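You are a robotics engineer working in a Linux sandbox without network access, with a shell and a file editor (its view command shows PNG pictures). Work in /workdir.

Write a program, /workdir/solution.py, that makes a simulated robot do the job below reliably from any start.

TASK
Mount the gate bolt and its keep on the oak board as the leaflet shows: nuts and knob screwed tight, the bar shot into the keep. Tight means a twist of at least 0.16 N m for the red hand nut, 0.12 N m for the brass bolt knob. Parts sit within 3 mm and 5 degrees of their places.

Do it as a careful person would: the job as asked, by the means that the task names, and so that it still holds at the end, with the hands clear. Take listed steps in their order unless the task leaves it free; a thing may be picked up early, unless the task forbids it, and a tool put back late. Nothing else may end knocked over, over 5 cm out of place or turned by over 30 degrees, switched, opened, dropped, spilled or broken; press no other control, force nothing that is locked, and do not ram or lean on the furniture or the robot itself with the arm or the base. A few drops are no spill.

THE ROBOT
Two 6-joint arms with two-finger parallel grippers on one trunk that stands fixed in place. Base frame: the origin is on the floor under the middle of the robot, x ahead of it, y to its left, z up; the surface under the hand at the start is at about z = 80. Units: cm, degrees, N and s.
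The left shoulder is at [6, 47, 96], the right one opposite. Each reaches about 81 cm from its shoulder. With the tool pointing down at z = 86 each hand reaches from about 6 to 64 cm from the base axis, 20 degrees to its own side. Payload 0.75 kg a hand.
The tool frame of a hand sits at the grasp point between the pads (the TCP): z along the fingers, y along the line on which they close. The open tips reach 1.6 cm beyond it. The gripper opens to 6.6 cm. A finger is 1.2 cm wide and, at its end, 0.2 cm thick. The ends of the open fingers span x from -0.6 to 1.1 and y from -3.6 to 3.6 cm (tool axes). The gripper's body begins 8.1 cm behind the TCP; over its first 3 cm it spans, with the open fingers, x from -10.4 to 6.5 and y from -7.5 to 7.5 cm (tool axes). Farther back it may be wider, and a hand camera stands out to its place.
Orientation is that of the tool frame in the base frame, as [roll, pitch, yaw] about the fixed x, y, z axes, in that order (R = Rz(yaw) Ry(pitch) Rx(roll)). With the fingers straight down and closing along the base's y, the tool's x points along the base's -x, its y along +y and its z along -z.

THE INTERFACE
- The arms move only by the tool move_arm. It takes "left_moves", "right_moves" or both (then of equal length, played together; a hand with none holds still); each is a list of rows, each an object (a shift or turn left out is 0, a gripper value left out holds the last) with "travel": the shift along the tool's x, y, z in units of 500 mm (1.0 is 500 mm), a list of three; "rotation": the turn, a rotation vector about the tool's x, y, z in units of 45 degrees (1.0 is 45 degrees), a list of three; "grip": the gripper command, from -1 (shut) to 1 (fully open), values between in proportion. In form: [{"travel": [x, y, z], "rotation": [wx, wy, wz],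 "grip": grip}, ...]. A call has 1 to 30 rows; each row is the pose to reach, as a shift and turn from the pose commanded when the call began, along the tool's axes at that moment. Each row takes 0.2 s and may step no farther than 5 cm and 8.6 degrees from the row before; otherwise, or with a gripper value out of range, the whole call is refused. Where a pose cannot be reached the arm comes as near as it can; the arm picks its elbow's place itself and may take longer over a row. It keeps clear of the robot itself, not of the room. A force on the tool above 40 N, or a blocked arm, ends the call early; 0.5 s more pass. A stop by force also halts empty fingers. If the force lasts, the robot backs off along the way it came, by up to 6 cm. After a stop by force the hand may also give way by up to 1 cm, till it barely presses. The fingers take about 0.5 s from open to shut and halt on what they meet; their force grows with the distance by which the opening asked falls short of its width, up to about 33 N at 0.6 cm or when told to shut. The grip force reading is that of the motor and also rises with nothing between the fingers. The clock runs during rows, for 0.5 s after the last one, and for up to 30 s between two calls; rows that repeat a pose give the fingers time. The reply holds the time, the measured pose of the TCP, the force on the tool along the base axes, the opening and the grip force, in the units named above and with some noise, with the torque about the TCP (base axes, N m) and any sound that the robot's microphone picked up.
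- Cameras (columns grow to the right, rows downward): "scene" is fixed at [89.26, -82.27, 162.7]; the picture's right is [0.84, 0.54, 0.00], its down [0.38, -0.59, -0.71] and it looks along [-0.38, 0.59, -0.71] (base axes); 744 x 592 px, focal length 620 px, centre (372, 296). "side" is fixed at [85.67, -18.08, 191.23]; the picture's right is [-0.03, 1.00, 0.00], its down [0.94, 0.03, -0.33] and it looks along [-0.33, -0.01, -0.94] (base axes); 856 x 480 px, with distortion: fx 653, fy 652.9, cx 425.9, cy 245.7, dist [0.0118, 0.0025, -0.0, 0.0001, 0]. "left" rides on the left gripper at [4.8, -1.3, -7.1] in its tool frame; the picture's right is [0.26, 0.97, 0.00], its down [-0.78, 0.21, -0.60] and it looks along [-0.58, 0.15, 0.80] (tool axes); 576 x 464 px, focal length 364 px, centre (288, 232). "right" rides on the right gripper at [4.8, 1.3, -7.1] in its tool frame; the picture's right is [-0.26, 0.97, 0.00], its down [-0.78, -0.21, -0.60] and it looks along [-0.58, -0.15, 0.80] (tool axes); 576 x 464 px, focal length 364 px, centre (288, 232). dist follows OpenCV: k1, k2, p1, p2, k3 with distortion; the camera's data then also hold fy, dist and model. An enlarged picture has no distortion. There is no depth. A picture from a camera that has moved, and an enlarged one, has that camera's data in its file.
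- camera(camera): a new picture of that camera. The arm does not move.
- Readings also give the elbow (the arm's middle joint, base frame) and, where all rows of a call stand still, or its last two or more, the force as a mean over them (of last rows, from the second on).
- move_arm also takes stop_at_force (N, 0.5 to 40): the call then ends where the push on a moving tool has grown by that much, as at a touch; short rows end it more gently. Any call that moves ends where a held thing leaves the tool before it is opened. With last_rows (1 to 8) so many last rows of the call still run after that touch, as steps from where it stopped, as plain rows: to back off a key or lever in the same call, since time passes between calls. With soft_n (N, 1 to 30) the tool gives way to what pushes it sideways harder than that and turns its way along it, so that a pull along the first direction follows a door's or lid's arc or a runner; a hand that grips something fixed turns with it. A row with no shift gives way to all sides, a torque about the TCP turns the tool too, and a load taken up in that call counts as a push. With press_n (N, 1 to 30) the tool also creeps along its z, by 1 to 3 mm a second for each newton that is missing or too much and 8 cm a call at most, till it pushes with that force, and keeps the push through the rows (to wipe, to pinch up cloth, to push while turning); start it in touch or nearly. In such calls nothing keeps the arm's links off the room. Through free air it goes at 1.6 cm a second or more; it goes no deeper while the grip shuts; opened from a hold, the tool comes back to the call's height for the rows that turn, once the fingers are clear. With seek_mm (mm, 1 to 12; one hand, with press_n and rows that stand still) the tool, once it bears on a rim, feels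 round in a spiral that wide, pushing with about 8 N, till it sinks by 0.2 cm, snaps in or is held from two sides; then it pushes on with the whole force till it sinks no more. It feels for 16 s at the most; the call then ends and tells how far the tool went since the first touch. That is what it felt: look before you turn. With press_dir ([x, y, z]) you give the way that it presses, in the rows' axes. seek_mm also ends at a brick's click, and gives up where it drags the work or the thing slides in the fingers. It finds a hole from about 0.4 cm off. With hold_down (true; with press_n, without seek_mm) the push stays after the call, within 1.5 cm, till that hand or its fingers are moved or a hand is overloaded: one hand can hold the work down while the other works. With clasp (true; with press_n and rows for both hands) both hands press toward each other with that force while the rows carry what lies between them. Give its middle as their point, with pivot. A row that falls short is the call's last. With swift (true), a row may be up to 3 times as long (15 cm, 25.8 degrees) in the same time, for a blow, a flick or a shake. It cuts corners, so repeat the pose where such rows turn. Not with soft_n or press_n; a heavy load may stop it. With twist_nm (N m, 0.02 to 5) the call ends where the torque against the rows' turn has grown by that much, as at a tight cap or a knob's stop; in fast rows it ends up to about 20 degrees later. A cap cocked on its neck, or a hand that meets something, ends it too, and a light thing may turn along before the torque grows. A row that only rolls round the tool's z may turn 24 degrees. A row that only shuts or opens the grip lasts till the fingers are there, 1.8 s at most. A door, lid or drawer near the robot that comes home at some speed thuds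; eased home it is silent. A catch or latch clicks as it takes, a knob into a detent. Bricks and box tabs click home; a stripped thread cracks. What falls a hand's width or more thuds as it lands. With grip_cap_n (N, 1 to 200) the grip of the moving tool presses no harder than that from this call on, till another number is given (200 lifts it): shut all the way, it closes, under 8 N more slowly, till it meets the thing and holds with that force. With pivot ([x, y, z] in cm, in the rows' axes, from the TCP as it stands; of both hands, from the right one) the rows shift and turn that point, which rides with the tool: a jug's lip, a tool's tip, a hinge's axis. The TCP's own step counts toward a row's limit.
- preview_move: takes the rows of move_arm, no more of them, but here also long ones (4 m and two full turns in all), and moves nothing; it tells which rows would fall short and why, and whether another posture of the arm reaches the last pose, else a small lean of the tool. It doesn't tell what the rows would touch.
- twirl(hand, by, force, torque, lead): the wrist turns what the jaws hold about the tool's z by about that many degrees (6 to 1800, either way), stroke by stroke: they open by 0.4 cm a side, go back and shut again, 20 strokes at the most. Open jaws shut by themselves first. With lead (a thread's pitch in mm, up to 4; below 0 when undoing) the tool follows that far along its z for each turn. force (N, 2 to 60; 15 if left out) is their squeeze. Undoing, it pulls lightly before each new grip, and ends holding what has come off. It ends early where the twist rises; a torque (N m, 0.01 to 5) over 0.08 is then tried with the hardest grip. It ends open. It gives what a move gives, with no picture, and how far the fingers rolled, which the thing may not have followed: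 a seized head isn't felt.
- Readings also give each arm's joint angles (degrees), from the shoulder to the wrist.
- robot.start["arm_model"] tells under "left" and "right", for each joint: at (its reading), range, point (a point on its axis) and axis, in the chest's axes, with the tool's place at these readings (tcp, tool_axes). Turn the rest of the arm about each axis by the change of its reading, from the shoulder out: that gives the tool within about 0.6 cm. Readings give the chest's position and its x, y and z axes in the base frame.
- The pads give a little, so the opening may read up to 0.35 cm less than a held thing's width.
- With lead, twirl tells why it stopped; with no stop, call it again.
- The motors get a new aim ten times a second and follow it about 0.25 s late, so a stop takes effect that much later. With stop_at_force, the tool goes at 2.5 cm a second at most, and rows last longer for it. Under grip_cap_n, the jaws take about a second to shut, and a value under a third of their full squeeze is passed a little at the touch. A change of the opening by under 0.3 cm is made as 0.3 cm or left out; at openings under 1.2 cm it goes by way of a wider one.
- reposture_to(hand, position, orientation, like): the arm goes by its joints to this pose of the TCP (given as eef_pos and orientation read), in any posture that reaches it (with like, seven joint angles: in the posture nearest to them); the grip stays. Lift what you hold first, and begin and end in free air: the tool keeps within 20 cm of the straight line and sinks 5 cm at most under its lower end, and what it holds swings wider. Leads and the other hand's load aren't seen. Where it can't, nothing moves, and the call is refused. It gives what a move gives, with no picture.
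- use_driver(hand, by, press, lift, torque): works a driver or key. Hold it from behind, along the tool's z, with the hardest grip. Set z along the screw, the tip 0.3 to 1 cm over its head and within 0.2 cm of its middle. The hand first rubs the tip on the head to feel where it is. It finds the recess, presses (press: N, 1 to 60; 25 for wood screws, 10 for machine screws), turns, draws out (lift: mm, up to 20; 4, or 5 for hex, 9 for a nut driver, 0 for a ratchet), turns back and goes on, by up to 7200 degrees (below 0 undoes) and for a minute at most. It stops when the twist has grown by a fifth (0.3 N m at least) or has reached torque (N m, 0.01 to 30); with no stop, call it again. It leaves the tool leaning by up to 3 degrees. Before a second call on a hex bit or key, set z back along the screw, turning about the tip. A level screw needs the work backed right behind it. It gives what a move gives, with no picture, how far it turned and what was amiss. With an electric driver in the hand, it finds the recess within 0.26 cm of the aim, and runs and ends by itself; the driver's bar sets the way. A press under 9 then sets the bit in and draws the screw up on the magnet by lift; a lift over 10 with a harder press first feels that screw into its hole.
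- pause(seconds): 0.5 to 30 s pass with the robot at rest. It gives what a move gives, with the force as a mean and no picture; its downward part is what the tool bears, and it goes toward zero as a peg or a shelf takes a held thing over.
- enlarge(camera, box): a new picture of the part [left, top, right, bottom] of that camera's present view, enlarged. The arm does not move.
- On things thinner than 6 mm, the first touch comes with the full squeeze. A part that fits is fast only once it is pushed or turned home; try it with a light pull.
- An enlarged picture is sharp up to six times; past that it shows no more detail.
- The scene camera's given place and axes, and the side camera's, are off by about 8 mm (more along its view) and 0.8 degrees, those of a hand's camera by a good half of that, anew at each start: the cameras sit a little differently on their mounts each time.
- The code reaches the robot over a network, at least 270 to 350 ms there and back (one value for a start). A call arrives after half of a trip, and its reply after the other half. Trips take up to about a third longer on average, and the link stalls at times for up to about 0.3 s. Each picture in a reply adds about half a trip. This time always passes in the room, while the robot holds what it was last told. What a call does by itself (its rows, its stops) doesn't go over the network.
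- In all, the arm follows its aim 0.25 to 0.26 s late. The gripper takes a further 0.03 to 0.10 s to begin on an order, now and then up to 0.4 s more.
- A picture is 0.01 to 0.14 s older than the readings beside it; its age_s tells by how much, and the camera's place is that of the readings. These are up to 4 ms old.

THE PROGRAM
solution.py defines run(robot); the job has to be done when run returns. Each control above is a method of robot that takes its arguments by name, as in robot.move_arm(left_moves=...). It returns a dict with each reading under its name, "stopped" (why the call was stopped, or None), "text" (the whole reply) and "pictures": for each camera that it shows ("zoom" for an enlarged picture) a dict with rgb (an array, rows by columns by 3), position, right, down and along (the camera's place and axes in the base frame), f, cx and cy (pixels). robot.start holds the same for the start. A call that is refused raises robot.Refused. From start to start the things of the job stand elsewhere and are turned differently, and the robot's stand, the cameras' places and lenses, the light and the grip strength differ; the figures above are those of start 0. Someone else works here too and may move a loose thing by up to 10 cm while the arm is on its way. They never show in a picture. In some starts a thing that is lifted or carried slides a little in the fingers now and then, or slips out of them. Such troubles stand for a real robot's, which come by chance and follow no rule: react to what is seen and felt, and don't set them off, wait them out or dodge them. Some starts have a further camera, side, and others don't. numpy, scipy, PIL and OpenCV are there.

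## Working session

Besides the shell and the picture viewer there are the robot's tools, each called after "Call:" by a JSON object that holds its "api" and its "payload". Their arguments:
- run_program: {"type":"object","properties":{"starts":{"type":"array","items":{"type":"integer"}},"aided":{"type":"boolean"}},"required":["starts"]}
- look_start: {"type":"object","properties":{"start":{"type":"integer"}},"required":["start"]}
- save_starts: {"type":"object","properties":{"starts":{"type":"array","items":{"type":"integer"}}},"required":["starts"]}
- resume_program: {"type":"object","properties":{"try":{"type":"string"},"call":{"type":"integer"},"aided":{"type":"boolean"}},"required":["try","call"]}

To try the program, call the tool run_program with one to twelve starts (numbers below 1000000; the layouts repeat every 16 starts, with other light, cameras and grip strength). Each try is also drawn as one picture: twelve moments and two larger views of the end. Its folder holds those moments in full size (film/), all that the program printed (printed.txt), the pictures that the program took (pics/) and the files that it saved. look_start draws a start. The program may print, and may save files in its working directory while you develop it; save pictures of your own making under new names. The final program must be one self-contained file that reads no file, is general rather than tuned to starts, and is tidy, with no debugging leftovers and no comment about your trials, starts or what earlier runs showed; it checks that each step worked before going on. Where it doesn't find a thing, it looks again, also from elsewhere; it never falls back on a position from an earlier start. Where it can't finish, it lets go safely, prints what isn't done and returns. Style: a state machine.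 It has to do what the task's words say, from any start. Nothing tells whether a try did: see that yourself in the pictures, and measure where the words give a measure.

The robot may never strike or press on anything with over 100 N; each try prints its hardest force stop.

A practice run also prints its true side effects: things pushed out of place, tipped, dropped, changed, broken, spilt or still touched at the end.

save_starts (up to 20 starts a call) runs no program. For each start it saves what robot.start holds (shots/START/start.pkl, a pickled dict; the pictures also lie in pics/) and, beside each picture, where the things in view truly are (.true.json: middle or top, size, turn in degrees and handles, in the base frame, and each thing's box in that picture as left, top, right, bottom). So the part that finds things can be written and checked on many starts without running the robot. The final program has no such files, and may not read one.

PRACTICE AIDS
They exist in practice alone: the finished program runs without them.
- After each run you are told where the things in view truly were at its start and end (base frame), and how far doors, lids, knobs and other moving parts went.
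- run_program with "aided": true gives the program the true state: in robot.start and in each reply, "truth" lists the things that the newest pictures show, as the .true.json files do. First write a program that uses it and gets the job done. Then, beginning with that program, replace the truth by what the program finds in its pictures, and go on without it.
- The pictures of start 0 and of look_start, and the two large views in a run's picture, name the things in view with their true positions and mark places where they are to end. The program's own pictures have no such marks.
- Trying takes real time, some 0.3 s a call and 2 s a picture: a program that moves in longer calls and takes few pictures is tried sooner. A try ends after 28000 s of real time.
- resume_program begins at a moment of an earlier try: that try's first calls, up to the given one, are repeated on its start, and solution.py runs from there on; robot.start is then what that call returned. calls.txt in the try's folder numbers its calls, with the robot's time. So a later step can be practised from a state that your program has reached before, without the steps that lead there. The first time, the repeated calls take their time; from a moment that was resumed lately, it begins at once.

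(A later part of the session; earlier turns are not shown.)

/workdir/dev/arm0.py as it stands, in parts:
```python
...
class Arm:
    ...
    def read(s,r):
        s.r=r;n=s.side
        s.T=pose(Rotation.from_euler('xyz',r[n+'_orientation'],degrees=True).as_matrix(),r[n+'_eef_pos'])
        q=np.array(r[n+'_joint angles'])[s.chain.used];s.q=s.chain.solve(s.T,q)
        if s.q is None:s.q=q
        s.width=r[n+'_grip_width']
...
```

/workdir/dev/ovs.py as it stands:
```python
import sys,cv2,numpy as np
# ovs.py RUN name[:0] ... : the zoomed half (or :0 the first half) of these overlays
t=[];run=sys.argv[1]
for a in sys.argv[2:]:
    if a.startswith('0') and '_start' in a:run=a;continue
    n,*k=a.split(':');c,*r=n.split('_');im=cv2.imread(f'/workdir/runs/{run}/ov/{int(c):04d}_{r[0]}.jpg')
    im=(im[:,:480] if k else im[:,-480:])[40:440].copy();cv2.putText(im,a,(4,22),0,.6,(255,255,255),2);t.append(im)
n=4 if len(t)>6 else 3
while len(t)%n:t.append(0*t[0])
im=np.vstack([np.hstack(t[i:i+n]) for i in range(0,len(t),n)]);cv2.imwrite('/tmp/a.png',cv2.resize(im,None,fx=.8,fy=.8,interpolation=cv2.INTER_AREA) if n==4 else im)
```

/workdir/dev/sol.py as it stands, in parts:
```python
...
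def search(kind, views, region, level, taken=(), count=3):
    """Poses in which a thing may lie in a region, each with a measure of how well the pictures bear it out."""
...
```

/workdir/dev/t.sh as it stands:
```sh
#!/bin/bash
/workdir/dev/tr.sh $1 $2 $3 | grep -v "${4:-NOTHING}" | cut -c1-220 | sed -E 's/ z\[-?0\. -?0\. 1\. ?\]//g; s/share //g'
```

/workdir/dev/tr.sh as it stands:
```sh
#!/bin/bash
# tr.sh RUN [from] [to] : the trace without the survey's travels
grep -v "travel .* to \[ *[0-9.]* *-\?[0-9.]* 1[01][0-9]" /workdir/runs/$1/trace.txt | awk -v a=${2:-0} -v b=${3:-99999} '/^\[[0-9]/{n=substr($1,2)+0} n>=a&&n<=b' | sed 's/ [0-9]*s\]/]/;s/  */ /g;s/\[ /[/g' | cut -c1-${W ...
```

```bash
cd /workdir; echo 70; dev/t.sh 039_start70 962 990 | cut -c1-190; echo 77; dev/t.sh 039_start77 692 718 | cut -c1-190; echo 78; dev/t.sh 039_start78 590 630 | cut -c1-190
```

```text
70
[967] settle 0.110 miss [0.01 -0.09 0.11 -0.05 0.15 -0.15]
[969] close_in miss [-0.09 0.08 -0.01 0.19 0.12 -0.06] w1.0
[969] grasp 0.52 d[-0.05 -0.01 0.06] [-0.02 -3.61 0.01] w1.0
[971] sight_held 0.75 d[0.14 0.03 0.12] [0.08 1.65 -0.01] w1.0 nominal [1.93 0.03 1.35]
[971] ===== HAND_OVER knob cpu 179
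[972] travel left to [37.5 -4. 91. ] lean 35 miss [0.09 -0.21 0.06] q [51. 35. 74. 29. 47. -39.]
[973] sight_held 0.75 d[-0.01 0.03 -0. ] [-0.01 0.2 -0.01] w1.0 nominal [1.93 0.03 1.33]
[974] travel right to [39.5 -11.9 94.97] lean 53 miss [0.04 0.06 0.28] q [28. 21. 99. 60. 62. 41.]
[975] identify knob 0.51 d[0.37 1.02 -0.56] [9.39 0.5 0.38]
[981] settle 0.096 miss [-0.09 -0.18 0.09 -0.24 0.1 0.15]
[984] close_in miss [0.03 0.01 0.09 0.04 -0.09 0.02] w2.44
[984] grasp 0.39 d[-0.27 0.03 0.79] [0.99 -0.99 0.01] w2.44
[988] sight_held 0.83 d[0.36 0.34 0.21] [4.19 -5.72 -0.01] w2.44 nominal [-1.04 0.03 4.56]
[988] ===== SEAT knob cpu 180
[988] PRINT knob, seat: the knob has tipped in the fingers
[988] ===== RECOVER knob cpu 180
77
[693] settle 0.020 miss [-0. -0.02 0.19 -0.22 0.04 0.02]
[696] close_in miss [-0.15 -0.04 -0.19 0.31 -0. 0.05] w1.0
[696] grasp 0.54 d[-0.55 -0.03 -0.12] [-1. 6.02 0. ] w1.0
[698] sight_held 0.62 d[0.26 0.01 0. ] [-0.26 -12.94 0.01] w1.0 nominal [1.97 0.01 1.25]
[698] ===== HAND_OVER knob cpu 139
[700] travel left to [37. -4. 91.] lean 35 miss [0.01 -0.06 -0.04] q [52. 34. 75. 30. 46. -40.]
[701] sight_held 0.75 d[0.01 0.01 0.01] [-0.41 -0.08 -0.01] w1.0 nominal [1.97 0.01 1.26]
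[702] travel right to [38.92 -11.89 95.26] lean 53 miss [-0.24 0.43 0.63] q [28. 19. 102. 61. 60. 19.]
[703] identify knob 0.59 d[0.22 1.32 -0.29] [19.4 -1.55 0.13]
[709] settle 0.065 miss [-0. -0.08 0.14 0.15 -0.06 0.16]
[712] close_in miss [0.03 -0.13 0.03 -0.24 -0.06 0.26] w2.48
[712] grasp 0.48 d[-0. 0.06 -0.08] [0.71 0.02 0. ] w2.48
[716] sight_held 0.61 d[-0.06 0.01 0.48] [2.8 -2.09 -0. ] w2.48 nominal [2. -0.47 4.25]
[716] ===== SEAT knob cpu 141
[716] PRINT knob, seat: the knob has tipped in the fingers
[716] ===== RECOVER knob cpu 141
78
[591] travel right to [41.06 -7.96 88.95] lean 1 miss [-0.06 0.33 0.8 ] q [48. 39. 65. -1. 77. -43.]
[592] identify bar 0.72 d[0.08 -0.32 -0.54] [-0.08 -0.17 1.12]
[600] settle 0.108 miss [0.04 0.08 0.55 -0.12 -0.23 0.11]
[603] close_in miss [0.02 -0.23 -0.23 -0.21 0.07 0.02] w1.25
[603] grasp 0.45 d[0.27 0.01 -0.03] [-0. 0.15 -0.03] w1.25
[605] sight_held 0.47 d[-0.47 -0.06 0.08] [0.01 0.32 -0.09] w1.25 nominal [-0.97 -0.06 1.45]
[605] ===== INSERT bar cpu 122
[607] travel right to [39.39 -19.64 91.84] lean 1 miss [-0.1 -0.11 -0.26] q [39. 19. 92. 0. 70. 130.]
[609] sight_oak 0.64 d[0.07 -0.1 0.12] [1.19 0.64 -2.55] [42.97 -28.73 83.47] z[-0.01 -0.01 1. ] yaw-94.1
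[611] sight_held 0.61 d[-0.04 -0.05 0.05] [-0. 0.04 -0.08] w1.25 nominal [-0.93 -0.05 1.39]
[613] sight_held 0.64 d[0.19 -0.03 0.17] [0. 1.66 -0.12] w1.25 nominal [-0.88 -0.05 1.34]
[614] align_scene 0.64 d[-0.52 0.25 -0.01] [-0.02 0.01 -0.39] [0.15, 0.16, 0.17, 0.21, 0.21, 0.64, 0.64, 0.64, 0.64]
[616] watch_bar 0.63 d[-1.2 0. -0. ] [-0.02 0.01 -0.02] | 0.66 d[-0.01 0.11 -0. ] [-0. 0. 0.98] [0.64, 0.66, 0.28] rel [-17.21 -0.32 0.72] z[-0. 0.01 1. ] yaw
[619] settle 0.091 miss [0.09 0.08 0.04 0.4 -0.25 -0.05]
[621] watch_bar 0.63 d[-1.21 0.01 -0. ] [-0.02 0.01 -0.06] | 0.71 d[0. -0.35 0. ] [-0. 0. 0.81] [0.71, 0.69, 0.71] rel [-15.58 -0.13 0.99] yaw0.9
[621] feed None gate -16.50 x -15.58
[623] watch_bar 0.63 d[0.04 -0.09 -0. ] [-0.01 0. 0.55] | 0.73 d[0.03 0.02 0.02] [-0. 0. 0.11] [0.73, 0.73, 0.71] rel [-14.21 -0.09 1.06] z[0.01 0. 1. ] yaw0.
[625] watch_bar 0.64 d[0.18 -0.3 -0.01] [-0.01 0.01 1.71] | 0.69 d[0.01 0.38 0.01] [-0. 0. 0.02] [0.66, 0.69, 0.65] rel [-14.09 0.05 1.04] z[0.01 -0. 1. ] yaw
[628] sight_oak 0.53 d[0.48 0.43 -0. ] [0.78 -1.57 2.14] [42.5 -30.58 83.44] z[-0.03 0.02 1. ] yaw-91.7
[628] PRINT bar, insert: the hand cannot take the bar far enough
[628] ===== RECOVER bar cpu 142
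```

```bash
cd /workdir; python dev/ovs.py 039_start70 763_oak:0 771_oak:0 771_refit:0 975_first 984_grasp 988_held 039_start74 741_oak:0 733_oak:0 039_start77 696_grasp 703_first 712_grasp 716_held
```

```text
(no output)
```

View /tmp/a.png

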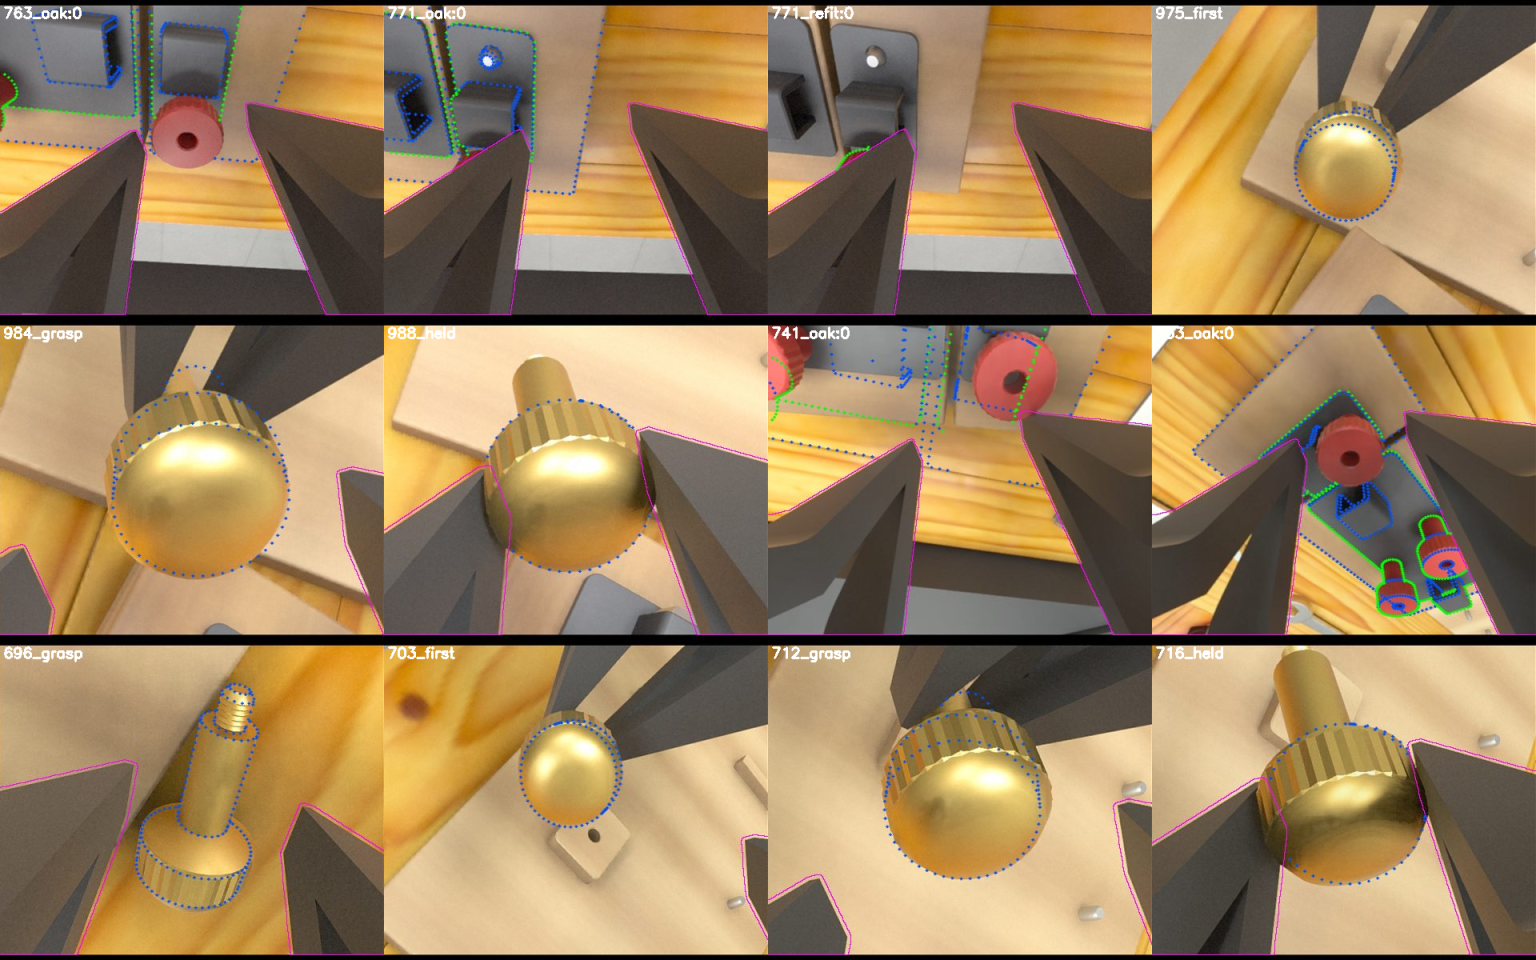

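```bash
cd /workdir; sed -n 75,280p dev/src/30_arm.py; grep "^7[23][0-9] " runs/039_start74/moves.txt | tail -12 | cut -c1-130; grep "^76[0-9] \|^77[0-4] " runs/039_start70/calls.txt | cut -c1-120
```

```text
    GIVE = np.array([0, 0.17, 0.2, 0.5, 0.35, 0])  # degrees by which it gives, for a load of 1 N at 57 cm
    LEARNING = np.array([0.7, 0.5, 0.25, 0.25, 0.15, 0.4])
    WIDEST = 6.6

    def __init__(self, robot, side):
        self.robot, self.side, self.sign = robot, side, 1 if side == "left" else -1
        self.chain = Chain(robot.start, side)
        self.offsets, self.heading, self.sag = np.zeros((3, 6))
        self.take(robot.start)
        self.aim, self.opening = self.read.copy(), self.WIDEST
        self.astray = False  # whether the robot may have set its aim elsewhere than self.aim
        self.held = self.grip = None  # a Thing with its pose in the tool's frame, and the Grip on it
        self.lens = View(robot.start["pictures"][side])
        self.mount = self.given_mount = inv(self.T) @ self.lens.given

    @property
    def q(self):
        return self.read + self.offsets

    @property
    def T(self):
        return self.chain.forward(self.q)

    @property
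    def load(self):
        """The pose of what the hand holds."""
        return self.T @ self.held.T

    def take(self, reply):
        R = Rotation.from_euler("xyz", reply[f"{self.side}_orientation"], degrees=True).as_matrix()
        rough = np.array(reply[f"{self.side}_joint angles"])[self.chain.used]
        self.read = self.chain.polished(pose(R, reply[f"{self.side}_eef_pos"]), rough)
        self.width, self.reply = reply[f"{self.side}_grip_width"], reply
        return reply

    def play(self, rows, **options):
        """One call of rows (shift, turn); true if a torque that was asked for ended it."""
        moves = [dict(travel=list(p / 50), rotation=list(w / 45), grip=self.opening / 3.3 - 1) for p, w in rows]
        try:
            stopped = self.take(self.robot.move_arm(**{f"{self.side}_moves": moves}, **options))["stopped"]
        except self.robot.Refused as refusal:
            raise Setback(f"a move of the {self.side} arm was refused: {refusal}")
        self.astray |= bool(stopped) or "out of reach" in self.reply["text"]
        if stopped:
            self.aim, self.heading = self.read.copy(), np.zeros(6)
            if "torque" not in stopped or "twist_nm" not in options:
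                raise Setback(f"the {self.side} arm {stopped}")
        return bool(stopped)

    def realign(self):
        """Sets the robot's aim to self.aim outright, if it may have strayed; rows only ever shift it."""
        if not self.astray:
            return
        T, like = self.chain.forward(self.aim), self.reply[f"{self.side}_joint angles"]
        orientation = Rotation.from_matrix(T[:3, :3]).as_euler("xyz", degrees=True)
        with contextlib.suppress(self.robot.Refused):
            self.take(self.robot.reposture_to(hand=self.side, position=list(T[:3, 3]), orientation=list(orientation),
                                              like=list(like)))
            self.astray, self.sag = False, self.sag * (self.GIVE > 0)

    def spaced(self, aims):
        """These aims, with more between those that are too far apart for one row."""
        steps = [self.aim]
        for aim in aims:
            d = difference(self.chain.forward(aim), self.chain.forward(steps[-1]))
            count = 1 + int(max(np.linalg.norm(d[:3]) / 4.5, np.linalg.norm(d[3:]) / 8.3))
            steps += list(np.linspace(steps[-1], aim, count + 1)[1:])
        return steps[1:]

    def send(self, aims, **options):
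        aims = self.spaced(aims)
        while len(aims):
            start, rows, w = inv(self.chain.forward(self.aim)), [], np.zeros(3)
            for aim in aims[:30]:
                D = start @ self.chain.forward(aim)
                short = rotvec(D[:3, :3])
                w = min(short, short - 360 * unit(short), key=lambda v: np.linalg.norm(v - w))
                rows.append((D[:3, 3], w))
            if self.play(rows, **options):
                return True
            self.aim, aims = aims[len(rows) - 1], aims[len(rows):]
        return False

    def follow(self, path, learn=True, press=0.0, **options):
        """Takes the joints along a path, each aimed ahead by what its friction and its load hold it back.
        Where the hand is to touch nothing, what it then misses is learnt as sag. Where it bears on something,
        it can press straight down by so many newtons; a deeper aim alone would also push it outward."""
        last, lead, aims = self.q, self.aim - self.read, []
        moved = self.GIVE * press > 0
        droop = ((self.held.kind.weight if self.held else 0) - press) * self.chain.slopes(path[-1])[2] * self.GIVE
        for i, q in enumerate(path):
            moving = np.abs(q - last) > 0.02
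            self.heading, last = np.where(moving, np.sign(q - last), self.heading), np.where(moving, q, last)
            moved |= moving
            gain = 0.65 if i < len(path) - 1 else 1.0
            lead = lead + gain * moved * (self.heading * self.FRICTION + self.sag + droop - lead)
            aims.append(last - self.offsets + lead)
        stopped = self.send(aims, **options)
        if learn and not stopped:
            self.sag = self.sag + self.LEARNING * np.clip(path[-1] - self.q, -0.8, 0.8) * moved
        return stopped

    def roll(self, degrees, rests=1):
        """Turns the last joint alone, after the jaws have reached their opening."""
        turns = np.r_[np.linspace(0, degrees, int(abs(degrees) / 22) + 2), [degrees] * rests]
        self.play([(np.zeros(3), w * Z) for w in turns])
        self.aim[5] += degrees
        self.heading[5], self.astray = np.sign(degrees), True

    def joints_for(self, T):
        q = self.chain.solve(T, 0.5)
        if q is None:
            raise Setback(f"the {self.side} arm cannot reach that far")
        return self.chain.polished(T, q)

    def paced(self, route, speed):
        """Rows along a finely sampled route of joint angles, easing in and out; speed is in cm a row."""
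        poses = [self.chain.forward(q) for q in route]
        steps = np.array([difference(b, a) for a, b in zip(poses, poses[1:])])
        effort = np.maximum(np.linalg.norm(steps[:, :3], axis=1) / speed,
                            np.linalg.norm(steps[:, 3:], axis=1) / min(6.5, 4 * speed))
        way = np.r_[0, np.cumsum(effort + 1e-6)]
        count = int(np.ceil(way[-1])) + 2
        pace = np.minimum(1, np.minimum(np.arange(1, count + 1) / 2, np.arange(count, 0, -1) / 2.5))
        marks = np.cumsum(pace) / pace.sum() * way[-1]
        return list(np.stack([np.interp(marks, way, joint) for joint in np.transpose(route)], 1))

    def slide_to(self, T, speed=1.5, learn=True):
        """Moves the tool along a straight line."""
        start = self.T
        path = self.paced([self.q] + [self.joints_for(between(start, T, t / 8)) for t in range(1, 9)], speed)
        self.follow(path + path[-1:], learn)

    def miss(self, T, point=(0, 0, 0)):
        """How far a point of the tool, and the tool's turn, are from what the pose T asks."""
        return difference(T @ shift(point), self.T @ shift(point))

    def trim(self, T, point=(0, 0, 0), free=Z, slack=0.25):
        """A small step towards T. The point is held to its place across the direction free; the wrist,
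        which has the least friction, does what is too fine for the large joints."""
        J = self.chain.slopes(self.q)
        J[:3] += np.radians(np.cross(J[3:].T, self.T[:3, :3] @ point)).T
        W = np.zeros((6, 6))
        W[:3, :3] = (np.eye(3) - np.outer(free, free)) / 0.02 + np.outer(free, free) / slack
        W[3:, 3:] = np.diag([1 / 0.7, 1 / 0.7, 1 / 0.25])
        effort = np.diag(np.array([0.2, 0.3, 0.3, 0.5, 0.5, 1.0]) ** -2)
        wanted, use = W @ self.miss(T, point), np.ones(6, bool)
        for _ in range(2):
            A = W @ J * use
            step = np.linalg.solve(A.T @ A + effort, A.T @ wanted)
            use &= (np.abs(step) > [0.1, 0.25, 0.2, 0.04, 0.04, 0.08]) | (step * self.heading > 0.02)
        self.follow([self.q + step * t for t in (0.5, 0.85, 1, 1)])

    def settle(self, T, point=(0, 0, 0), free=Z, within=0.05, slack=0.25):
        """Trims until the point is that near its place; returns what is left."""
        for attempt in range(5):
            miss = self.miss(T, point)
            along = miss[:3] @ free
            across = np.linalg.norm(miss[:3] - along * free)
            near = across < within + 0.012 * attempt and abs(along) < slack
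            if attempt == 4 or near and np.abs(miss[3:]).max() < 1.2:
                return across
            self.trim(T, point, free, slack)

    def jaws(self, opening, force=200):
        self.opening = float(np.clip(opening, 0, self.WIDEST))
        self.play([(np.zeros(3), np.zeros(3))], grip_cap_n=force)

    @property
    def twist(self):
        """The torque with which the hand turns what it holds about the fingers' axis."""
        return -self.T[:3, 2] @ self.reply[f"{self.side}_moment"]

    def look(self, points=None, margin=0.6):
        """A picture from the hand's camera, enlarged round the given points if there are any."""
        if points is None:
            picture = self.robot.camera(camera=self.side)["pictures"][self.side]
        else:
            lens = self.lens
            lens.T = self.T @ self.mount
            uv = np.clip(lens.project(points), 0, lens.size)
            pad = margin * lens.f / max(np.median(lens.depth(points)), 3.0)
            half = lens.size / 2 * np.clip(((np.ptp(uv, axis=0) + 2 * pad) / lens.size).max(), 0.2, 1.0)
            middle = np.clip((uv.min(0) + uv.max(0)) / 2, half, lens.size - half)
            box = [int(round(v)) for v in np.r_[middle - half, middle + half]]
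            picture = self.robot.enlarge(camera=self.side, box=box)["pictures"]["zoom"]
        view = View(picture)
        self.read = self.chain.polished(view.given @ inv(self.given_mount), self.read)
        view.T, view.arm, view.read, view.width = self.T @ self.mount, self, self.read, self.width
        self.mask_fingers(view)
        return view

    def bulk(self, q, opening):
        """The hand and the forearm at these joint angles, as balls."""
        T, _, joints = self.chain.links(q)
        forearm = [[*(joints[4] + t * (joints[2] - joints[4])), 4] for t in (0, 0.25, 0.5, 0.75)]
        return np.vstack([placed(T, hand_balls(round(opening, 1), self.sign)), forearm])

    def mask_fingers(self, view, own=True):
        """Marks what the fingers hide in a picture, from the hand's own camera or from another."""
        T, width = (view.T @ inv(self.mount), view.width) if own else (self.T, self.width)
        view.covered[:] = False
        for side in (-1, 1):
            tip, knuckle, root = (finger_corners(side, width, length) for length in (0, 4.0, 7.5))
            view.cover(apply(T, np.vstack([tip, knuckle, root])), 0.006 * view.f)
            view.cover(apply(T, np.vstack([knuckle, root, knuckle + [0, 5 * side, 0], root + [0, 3 * side, 0]])))
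722 1375.3 r rows5 p[32.72, -23.75, 87.52] F[-3.9, -3.5, -0.2] M[0.21, -0.14, -0.11] w4.06 f0.1
725 1379.8 r rows5 p[32.4, -23.44, 88.03] F[6.1, 4.7, -3.4] M[-0.1, 0.22, -0.03] w4.06 f0.1
726 1381.4 r rows4 p[32.51, -23.56, 87.81] F[-1.1, -1.3, 1.2] M[0.18, -0.13, -0.02] w4.06 f0.1
727 1382.7 r rows1 p[32.47, -23.57, 87.79] F[3.0, -0.3, 6.8] M[-0.12, 0.29, 0.04] w2.24 f24.2
728 1384.2 r rows8 p[32.5, -23.56, 87.79] F[0.7, 1.8, 0.3] M[-0.04, 0.01, -0.15] w2.27 f24.2
729 1385.2 r rows1 p[32.49, -23.56, 87.79] F[0.9, 0.5, 0.4] M[-0.07, 0.09, -0.04] w4.06 f0.1
731 1387.9 r rows4 p[32.35, -23.7, 87.49] F[-2.0, -1.4, 2.6] M[0.03, -0.06, -0.01] w4.06 f0.0
734 1392.3 r rows5 p[32.56, -23.52, 87.63] F[-0.9, -1.2, -0.1] M[-0.18, 0.03, 0.06] w4.06 f0.0
735 1393.6 r rows1 p[32.58, -23.52, 87.64] F[-6.8, -4.9, 0.5] M[0.18, -0.28, 0.0] w2.27 f23.5
736 1396.7 r rows11 p[33.04, -22.34, 87.59] F[-7.2, -12.0, 4.6] M[-0.03, -0.14, -0.12] w2.24 f23.7
737 1398.0 r rows1 p[32.67, -21.38, 87.61] F[-4.7, -4.9, 0.6] M[0.16, -0.09, -0.06] w3.95 f0.1
739 1401.6 r rows9 p[32.82, -21.61, 87.62] F[-4.3, -4.8, 6.1] M[0.07, -0.2, -0.31] w4.03 f1.7
760 1407.3 s reposture_to
761 1411.6 s move_arm
762 1412.0 s camera
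763 1412.6 s enlarge
764 1416.1 s move_arm
765 1417.7 s move_arm
766 1425.4 s move_arm
767 1426.7 s move_arm
768 1427.8 s reposture_to
769 1430.7 s move_arm
770 1431.0 s camera
771 1431.6 s enlarge
772 1442.3 s move_arm
773 1444.4 s move_arm
774 1445.7 s move_arm
```

```bash
cd /workdir; grep "^61[2-9] \|^62[0-9] " runs/039_start78/moves.txt | cut -c1-130; dev/t.sh 039_start78 690 712 | cut -c1-200;  dev/t.sh 039_start78 765 800 | cut -c1-200 | grep "watch\|feed\|held\|====="; python dev/ovs.py 039_start78 605_held 611_held 613_held 625_scenebar 628_oak:0 039_start68 540_first 548_grasp 550_held
```

```text
612 1353.9 r rows8 p[44.77, -9.63, 86.11] F[0.9, 1.5, 0.5] M[-0.14, 0.22, -0.02] w1.25 f29.8
615 1362.0 r rows6 p[44.65, -10.61, 85.59] F[11.8, 11.9, -4.7] M[-0.1, 0.24, -0.05] w1.25 f29.8
617 1364.9 r rows4 p[44.89, -11.04, 85.72] F[7.6, 8.7, -6.6] M[0.21, -0.1, 0.0] w1.25 f30.2
618 1366.7 r rows4 p[44.81, -11.1, 85.75] F[4.1, 3.5, -5.7] M[0.22, -0.1, -0.01] w1.25 f30.4
619 1368.3 r rows4 p[44.84, -11.13, 85.8] F[10.2, 9.5, -4.6] M[-0.07, 0.16, 0.0] w1.25 f30.6
620 1371.2 r rows10 p[44.68, -12.25, 85.86] F[11.5, 12.4, -5.8] M[-0.07, 0.12, 0.01] w1.25 f29.8
622 1374.9 r rows8 p[44.32, -13.63, 85.93] F[12.6, 14.0, -6.2] M[-0.3, 0.11, 0.07] w1.25 f30.0
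624 1378.9 r rows10 p[43.59, -15.08, 85.9] F[12.6, 14.9, -7.1] M[-0.15, 0.24, 0.02] w1.25 f29.9
626 1383.8 r rows14 p[43.76, -10.99, 86.13] F[-8.9, -9.4, -2.1] M[0.21, -0.17, -0.02] w1.25 f29.9
629 1394.7 l rows1 p[14.33, 29.91, 113.64] F[-0.2, -0.9, 0.3] M[-0.02, 0.0, 0.0] w2.64 f0.1
[690] travel right to [39.02 -20.75 91.88] lean 1 miss [-0.08 -0.15 -0.38] q [38. 16. 95. 1. 68. 130.]
[692] sight_oak 0.64 d[0.09 0.03 0.02] [1.01 0.33 0.07] [42.64 -29.99 83.54] yaw-92.4
[694] sight_held 0.69 d[-0.47 -0.04 0.12] [0.02 1.88 -0.01] w1.25 nominal [-0.96 -0.03 1.22]
[696] sight_held 0.73 d[0.54 -0.01 0.17] [0. 0.19 0.41] w1.25 nominal [-0.87 -0.02 1.09]
[697] align_scene 0.60 d[1.77 -0.45 -0.02] [-0.01 0.03 -1.49] [0.13, 0.13, 0.15, 0.22, 0.23, 0.6, 0.6, 0.6, 0.6]
[699] watch_bar 0.60 d[-0. 0. -0.02] [-0.01 0.03 -0.03] | 0.76 d[0.01 -0.03 0.01] [-0. -0. 0.13] [0.76, 0.75, 0.75] rel [-17.01 0.08 0.91] z[0. 0.01 1. ] yaw-
[701] settle 0.023 miss [0.02 -0.09 0.01 0.16 -0.5 0.04]
[703] watch_bar 0.60 d[-0.01 0.01 -0.01] [-0.01 0.02 -0.04] | 0.73 d[-0.01 0.05 -0. ] [-0. -0. 0.64] [0.73, 0.7, 0.69] rel [-15.49 -0.08 1.05] ya
[703] feed None gate -16.50 x -15.49
[705] watch_bar 0.61 d[-1.2 -0. -0.01] [-0.01 0.02 0.01] | 0.50 d[0.02 0.35 0.01] [-0. 0. -0.78] [0.48, 0.5, 0.46] rel [-13.38 0.04 1.16] z[0.01 -0. 1. ] yaw-
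[707] watch_bar 0.62 d[1.63 -0.24 -0.01] [-0. 0.02 2.13] | 0.64 d[0.03 0.28 0.01] [-0. 0. 0.03] [0.63, 0.64, 0.15] rel [-13.11 0.15 1.14] z[0.02 0. 1. ] yaw-1
[710] sight_oak 0.50 d[0.52 0.09 -0.18] [1.23 -0.72 0.57] [42.27 -32.09 83.36] z[-0.02 0.01 1. ] yaw-89.7
[710] PRINT bar, insert: the hand cannot take the bar far enough
[710] ===== RECOVER bar cpu 190
[775] sight_held 0.73 d[-0.35 -0.03 0.1 ] [0.01 1.85 -0.18] w1.25 nominal [-0.96 -0.03 1.15]
[775] ===== INSERT bar cpu 218
[780] sight_held 0.76 d[-0.18 -0.01 0.14] [0. 0.02 0.1 ] w1.25 nominal [-0.89 -0.01 1.04]
[782] sight_held 0.80 d[0.43 0.01 0.11] [-0.01 -0.68 0.19] w1.25 nominal [-0.84 -0.01 0.98]
[785] watch_bar 0.58 d[-1.2 0. -0.02] [-0.01 0.03 -0.03] | 0.78 d[0.02 -0.25 0.02] [-0. -0. 0.24] [0.78, 0.31, 0.78] rel [-17.23 0.15 0.88] z[-0. 0.01 1. ] ya
[790] watch_bar 0.59 d[-1.21 0.01 -0.01] [-0.01 0.02 -0.06] | 0.76 d[-0.01 -0.07 -0. ] [-0. -0. 0.01] [0.76, 0.75, 0.72] rel [-15.48 0.01 1.09] y
[790] feed None gate -16.50 x -15.48
[792] watch_bar 0.60 d[-1.2 0.01 -0.01] [-0. 0.02 -0.13] | 0.68 d[0.03 0.36 0.01] [-0. 0. -0.25] [0.68, 0.68, 0.67] rel [-13.11 0.02 1.12] yaw-0.
[794] watch_bar 0.60 d[-1.21 0.01 -0.01] [-0. 0.02 -0.05] | 0.66 d[0.03 -0.42 0.02] [-0. 0. 0.14] [0.65, 0.6, 0.66] rel [-10.68 -0.01 1.19] yaw0.
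[796] watch_bar 0.60 d[-1.27 -0.05 -0. ] [-0. 0.01 0.74] | 0.67 d[0.01 -0.05 0. ] [-0. 0. -0.39] [0.67, 0.66, 0.66] rel [-8.39 0.02 1.16] z[0.01 -0. 1. ] yaw-
[798] ===== SHOOT bar cpu 226
```

View /tmp/a.png

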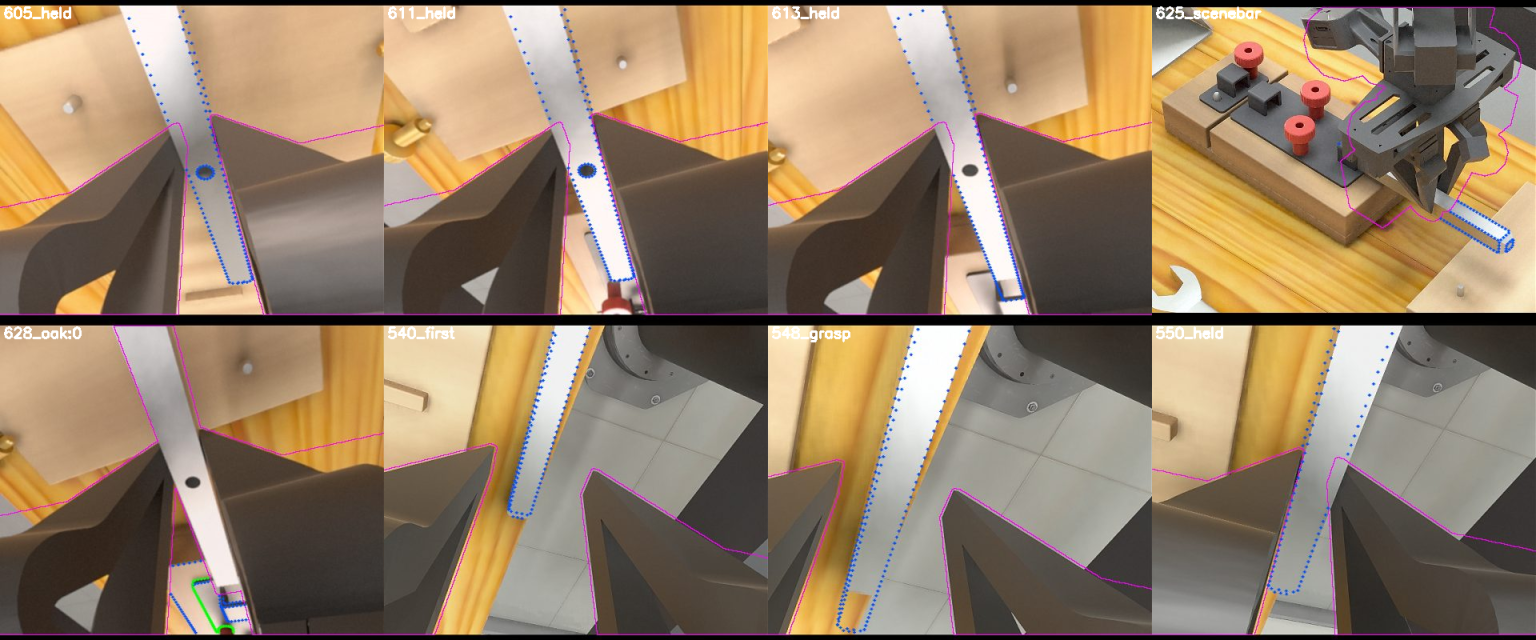

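```bash
cd /workdir; for r in runs/03[89]_*; do grep -A6 "= SHOOT" $r/trace.txt | grep "refit bar" | head -1 | cut -c1-170; done; echo; cat runs/03[789]_*/trace.txt | grep "refit knob" | awk '{print $6}' | sort -n | awk '{a[NR]=$1}END{print NR,a[1],a[int(NR*.02)+1],a[int(NR*.1)],a[int(NR*.5)],a[NR]}'; cat runs/03[789]_*/trace.txt | grep "refit nut" | awk '{print $7}' | sort -n | awk '{a[NR]=$1}END{print NR,a[1],a[int(NR*.02)+1],a[int(NR*.1)],a[int(NR*.5)],a[NR]}'; sed -n 1,110p dev/src/10_geo.py | grep -n "^def \|^[A-Z]" ; ls dev/*.py | tr '\n' ' '
```

```text
[652 1311s] refit bar share 0.84 d[0.2  0.06 0.18] [-0.02  0.84  0.35] [-7.26  0.06  1.13] z[0.01 0.   1.  ] yaw0.4
[600 1190s] refit bar share 0.74 d[0.19 0.01 0.13] [-0.32 -0.44  1.12] [-7.86  0.01  1.08] z[-0.01  0.01  1.  ] yaw1.1
[740 1591s] refit bar share 0.74 d[0.03 0.07 0.13] [ 0.25 -0.19 -0.12] [-7.89  0.07  1.08] z[-0. -0.  1.] yaw-0.1
[801 1679s] refit bar share 0.61 d[ 0.06 -0.03  0.11] [-0.3  -0.66  0.8 ] [-7.76 -0.03  1.06] z[-0.01  0.01  1.  ] yaw0.8
[1032 1981s] refit bar share 0.78 d[-0.33  0.01  0.23] [ 0.3   0.24 -0.16] [-7.52  0.01  1.18] z[ 0.   -0.01  1.  ] yaw-0.2
[548 1197s] refit bar share 0.76 d[-0.34 -0.01  0.25] [0.32 0.38 0.07] [-7.7  -0.01  1.2 ] z[ 0.01 -0.01  1.  ] yaw0.1
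[676 1424s] refit bar share 0.81 d[-0.12 -0.05  0.06] [-0.   -0.37  0.12] [-8.3  -0.05  1.01] z[-0.01  0.    1.  ] yaw0.1
[662 1383s] refit bar share 0.78 d[-0.03  0.02  0.09] [-0.32 -0.27 -0.38] [-8.    0.02  1.04] z[-0.    0.01  1.  ] yaw-0.4
[888 1692s] refit bar share 0.75 d[0.14 0.02 0.11] [-0.26  0.14 -0.12] [-7.94  0.02  1.06] z[0. 0. 1.] yaw-0.1
[863 1651s] refit bar share 0.71 d[-0.16 -0.01  0.17] [0.01 0.03 0.79] [-7.7  -0.01  1.12] z[ 0. -0.  1.] yaw0.8
[640 1326s] refit bar share 0.64 d[-0.03  0.04  0.11] [-0.23 -0.43  0.29] [-8.44  0.04  1.06] z[-0.01  0.    1.  ] yaw0.3
[802 1780s] refit bar share 0.70 d[ 0.07 -0.01 -0.11] [ 0.07 -3.07 -0.36] [-8.32 -0.01  0.84] z[-0.05 -0.    1.  ] yaw-0.4

158 0.22 0.52 0.59 0.69 0.81
752 0.58 0.70 0.73 0.78 0.87
11:TABLE = 80.0
12:X, Y, Z = np.eye(3)
17:def rot(vector):
21:def rotvec(R):
25:def unit(v):
29:def angle(a, b):
33:def angle_about(axis, a, b):
37:def swing(a, b):
43:def ramp(x, low, high):
47:def pose(R=None, p=(0, 0, 0)):
55:def shift(*p):
59:def turn(vector):
63:def inv(T):
67:def apply(T, P):
71:def nudged(T, x):
75:def difference(A, B):
80:def between(A, B, t):
85:def flat(T, like):
91:def squared_up(columns):
96:DOWN = turn(180 * Y)
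99:def pointing_down(p, yaw=0.0):
dev/arm0.py dev/bardata.py dev/bartest.py dev/bartest2.py dev/base0.py dev/data.py dev/dev.py dev/dump.py dev/ed.py dev/expl.py dev/fetchtest.py dev/firsttest.py dev/geo.py dev/heldtest.py dev/holetest.py dev/kin.py dev/knobfind.py dev/knobfit.py dev/lay.py dev/lead.py dev/leads.py dev/lint.py dev/mont.py dev/ov.py dev/ovs.py dev/pecks.py dev/pic.py dev/pics.py dev/raw.py dev/rec.py dev/seats.py dev/sfm.py dev/sfm2.py dev/shape.py dev/shapefit.py dev/sol.py dev/viz.py 
```

```bash
cd /workdir; cat > /tmp/t3.py <<'E'
import glob,re
for r in sorted(glob.glob('/workdir/runs/03[5-9]_*')):
    try:L=open(r+'/trace.txt').read().split('\n')
    except:continue
    for i,l in enumerate(L):
        if '= INSERT' in l:
            j=next((k for k in range(i+1,len(L)) if '=====' in L[k]),len(L))
            seg=L[i-1:j]
            hs=[re.search(r'share (\S+) d\[(.*?)\] \[(.*?)\].*nominal \[(.*?)\]',s) for s in seg if 'sight_held' in s]
            ws=[re.search(r'rel \[(.*?)\]',s) for s in seg if 'watch_bar' in s]
            ws=[[float(v) for v in w[1].split()] for w in ws if w]
            prev=[s for s in L[:i] if '=====' in s][-1].split()[3][0]
            print(r[-11:],prev,' '.join(f"{float(h[4].split()[2]):.2f}/{float(h[3].split()[1]):+.1f}" for h in hs if h),'| y0 %+.2f'%ws[0][1] if ws else '',' '.join(f'{w[0]:.1f}' for w in ws),'FAIL' if any('PRINT' in s for s in seg[1:]) else '')
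E
python /tmp/t3.py
```

```text
Traceback (most recent call last):
  File "/tmp/t3.py", line 12, in <module>
    prev=[s for s in L[:i] if '=====' in s][-1].split()[3][0]
         ~~~~~~~~~~~~~~~~~~~~~~~~~~~~~~~~~~^^^^
IndexError: list index out of range
```

```bash
cd /workdir; sed -i "s/prev=\[s for s in L\[:i\] if '=====' in s\]\[-1\].split()\[3\]\[0\]/prev=(['a b c -']+[s for s in L[:i] if '=====' in s])[-1].split()[3][0]/" /tmp/t3.py; python /tmp/t3.py
```

```text
035_start32 -    
036_start32 -    
037_start49 P 1.92/+0.0   FAIL
037_start49 P 1.68/+0.0 1.68/-0.2 1.68/+0.1 | y0 +0.06 -17.2 -15.5 -13.5 -11.5 -9.5 -7.4 
037_start50 H 1.91/+0.5 1.95/-0.4 1.97/+0.2 | y0 +0.47 -17.1 -15.6 -13.5 -11.6 -9.4 -7.5 
037_start51 P 1.58/+1.1 1.75/+2.8 1.80/-0.2 | y0 +0.16 -17.2 -16.5 -17.0 -15.6 -13.7 -11.7 -9.7 -7.8 
037_start54 P 1.72/-0.8 1.67/-0.1 1.65/-0.1 | y0 +0.55 -17.1 -15.5 -13.6 -11.6 -9.7 -7.9 
037_start58 P 2.02/-1.2 2.10/+0.1 2.15/+0.5 | y0 -0.12 -17.2 -15.5 -13.6 -11.6 -9.6 -7.6 
038_start48 P 1.71/-1.9 1.76/+0.8 1.77/+0.1 | y0 +0.34 -17.3 -15.4 -13.4 -11.5 -9.5 -7.5 
038_start53 P 1.63/-0.1 1.54/+0.1 1.51/+0.1 | y0 +0.21 -17.3 -15.5 -13.8 -11.8 -9.8 -8.1 
038_start55 H 1.57/-1.5 1.59/+0.5 1.59/+1.6   FAIL
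038_start55 P 1.44/+0.3 1.42/-0.1 1.40/+0.1 | y0 +0.18 -17.2 -15.3 -12.9 -10.4 -7.9 
038_start59 H 1.27/-1.6 1.28/-0.2 1.28/-0.1 | y0 -0.14 -17.3 -15.5 -13.6 -11.7 -9.8 -7.8 
038_start60 P 1.94/-0.3 1.92/-0.1 1.91/-0.0 | y0 +0.14 -17.2 -15.5 -13.5 -11.5 -9.3 -7.2 
038_start61 P 0.86/+0.2 0.89/-0.1 0.90/-0.1 | y0 +0.23 -17.0 -15.4 -13.5 FAIL
038_start61 P 2.35/-2.2   FAIL
038_start63 P 1.80/+0.2 1.83/-0.2 1.84/+0.1 | y0 +0.14 -17.1 -15.5 -13.5 -11.4 -9.5 -7.4 
039_start67 P 1.25/-0.4 1.26/-0.2 1.26/-0.2 | y0 -0.00 -17.0 -15.5 -13.6 -11.7 -10.0 -8.2 
039_start68 H 1.62/-1.8 1.61/-0.1 1.60/+0.0 | y0 -0.04 -17.1 -15.5 -13.6 -11.7 -9.9 -8.0 
039_start70 P 1.52/+1.3 1.45/-0.9 1.43/+0.2 | y0 +0.17 -17.1 -15.4 -12.8 -10.4 -8.1 
039_start74 P 1.90/-0.1 1.91/-0.1 1.91/+0.1 | y0 +0.08 -17.2 -15.5 -13.6 -11.6 -9.6 -7.5 
039_start77 P 1.07/-0.5 1.07/-0.2 1.06/-0.1 | y0 +0.18 -17.1 -15.5 -13.2 -10.8 -8.4 
039_start78 P 1.45/+0.3 1.39/+0.0 1.34/+1.7 | y0 -0.32 -17.2 -15.6 -14.2 -14.1 FAIL
039_start78 P 1.28/-0.1 1.22/+1.9 1.09/+0.2 | y0 +0.08 -17.0 -15.5 -13.4 -13.1 FAIL
039_start78 P 1.15/+1.9 1.04/+0.0 0.98/-0.7 | y0 +0.15 -17.2 -15.5 -13.1 -10.7 -8.4 
```

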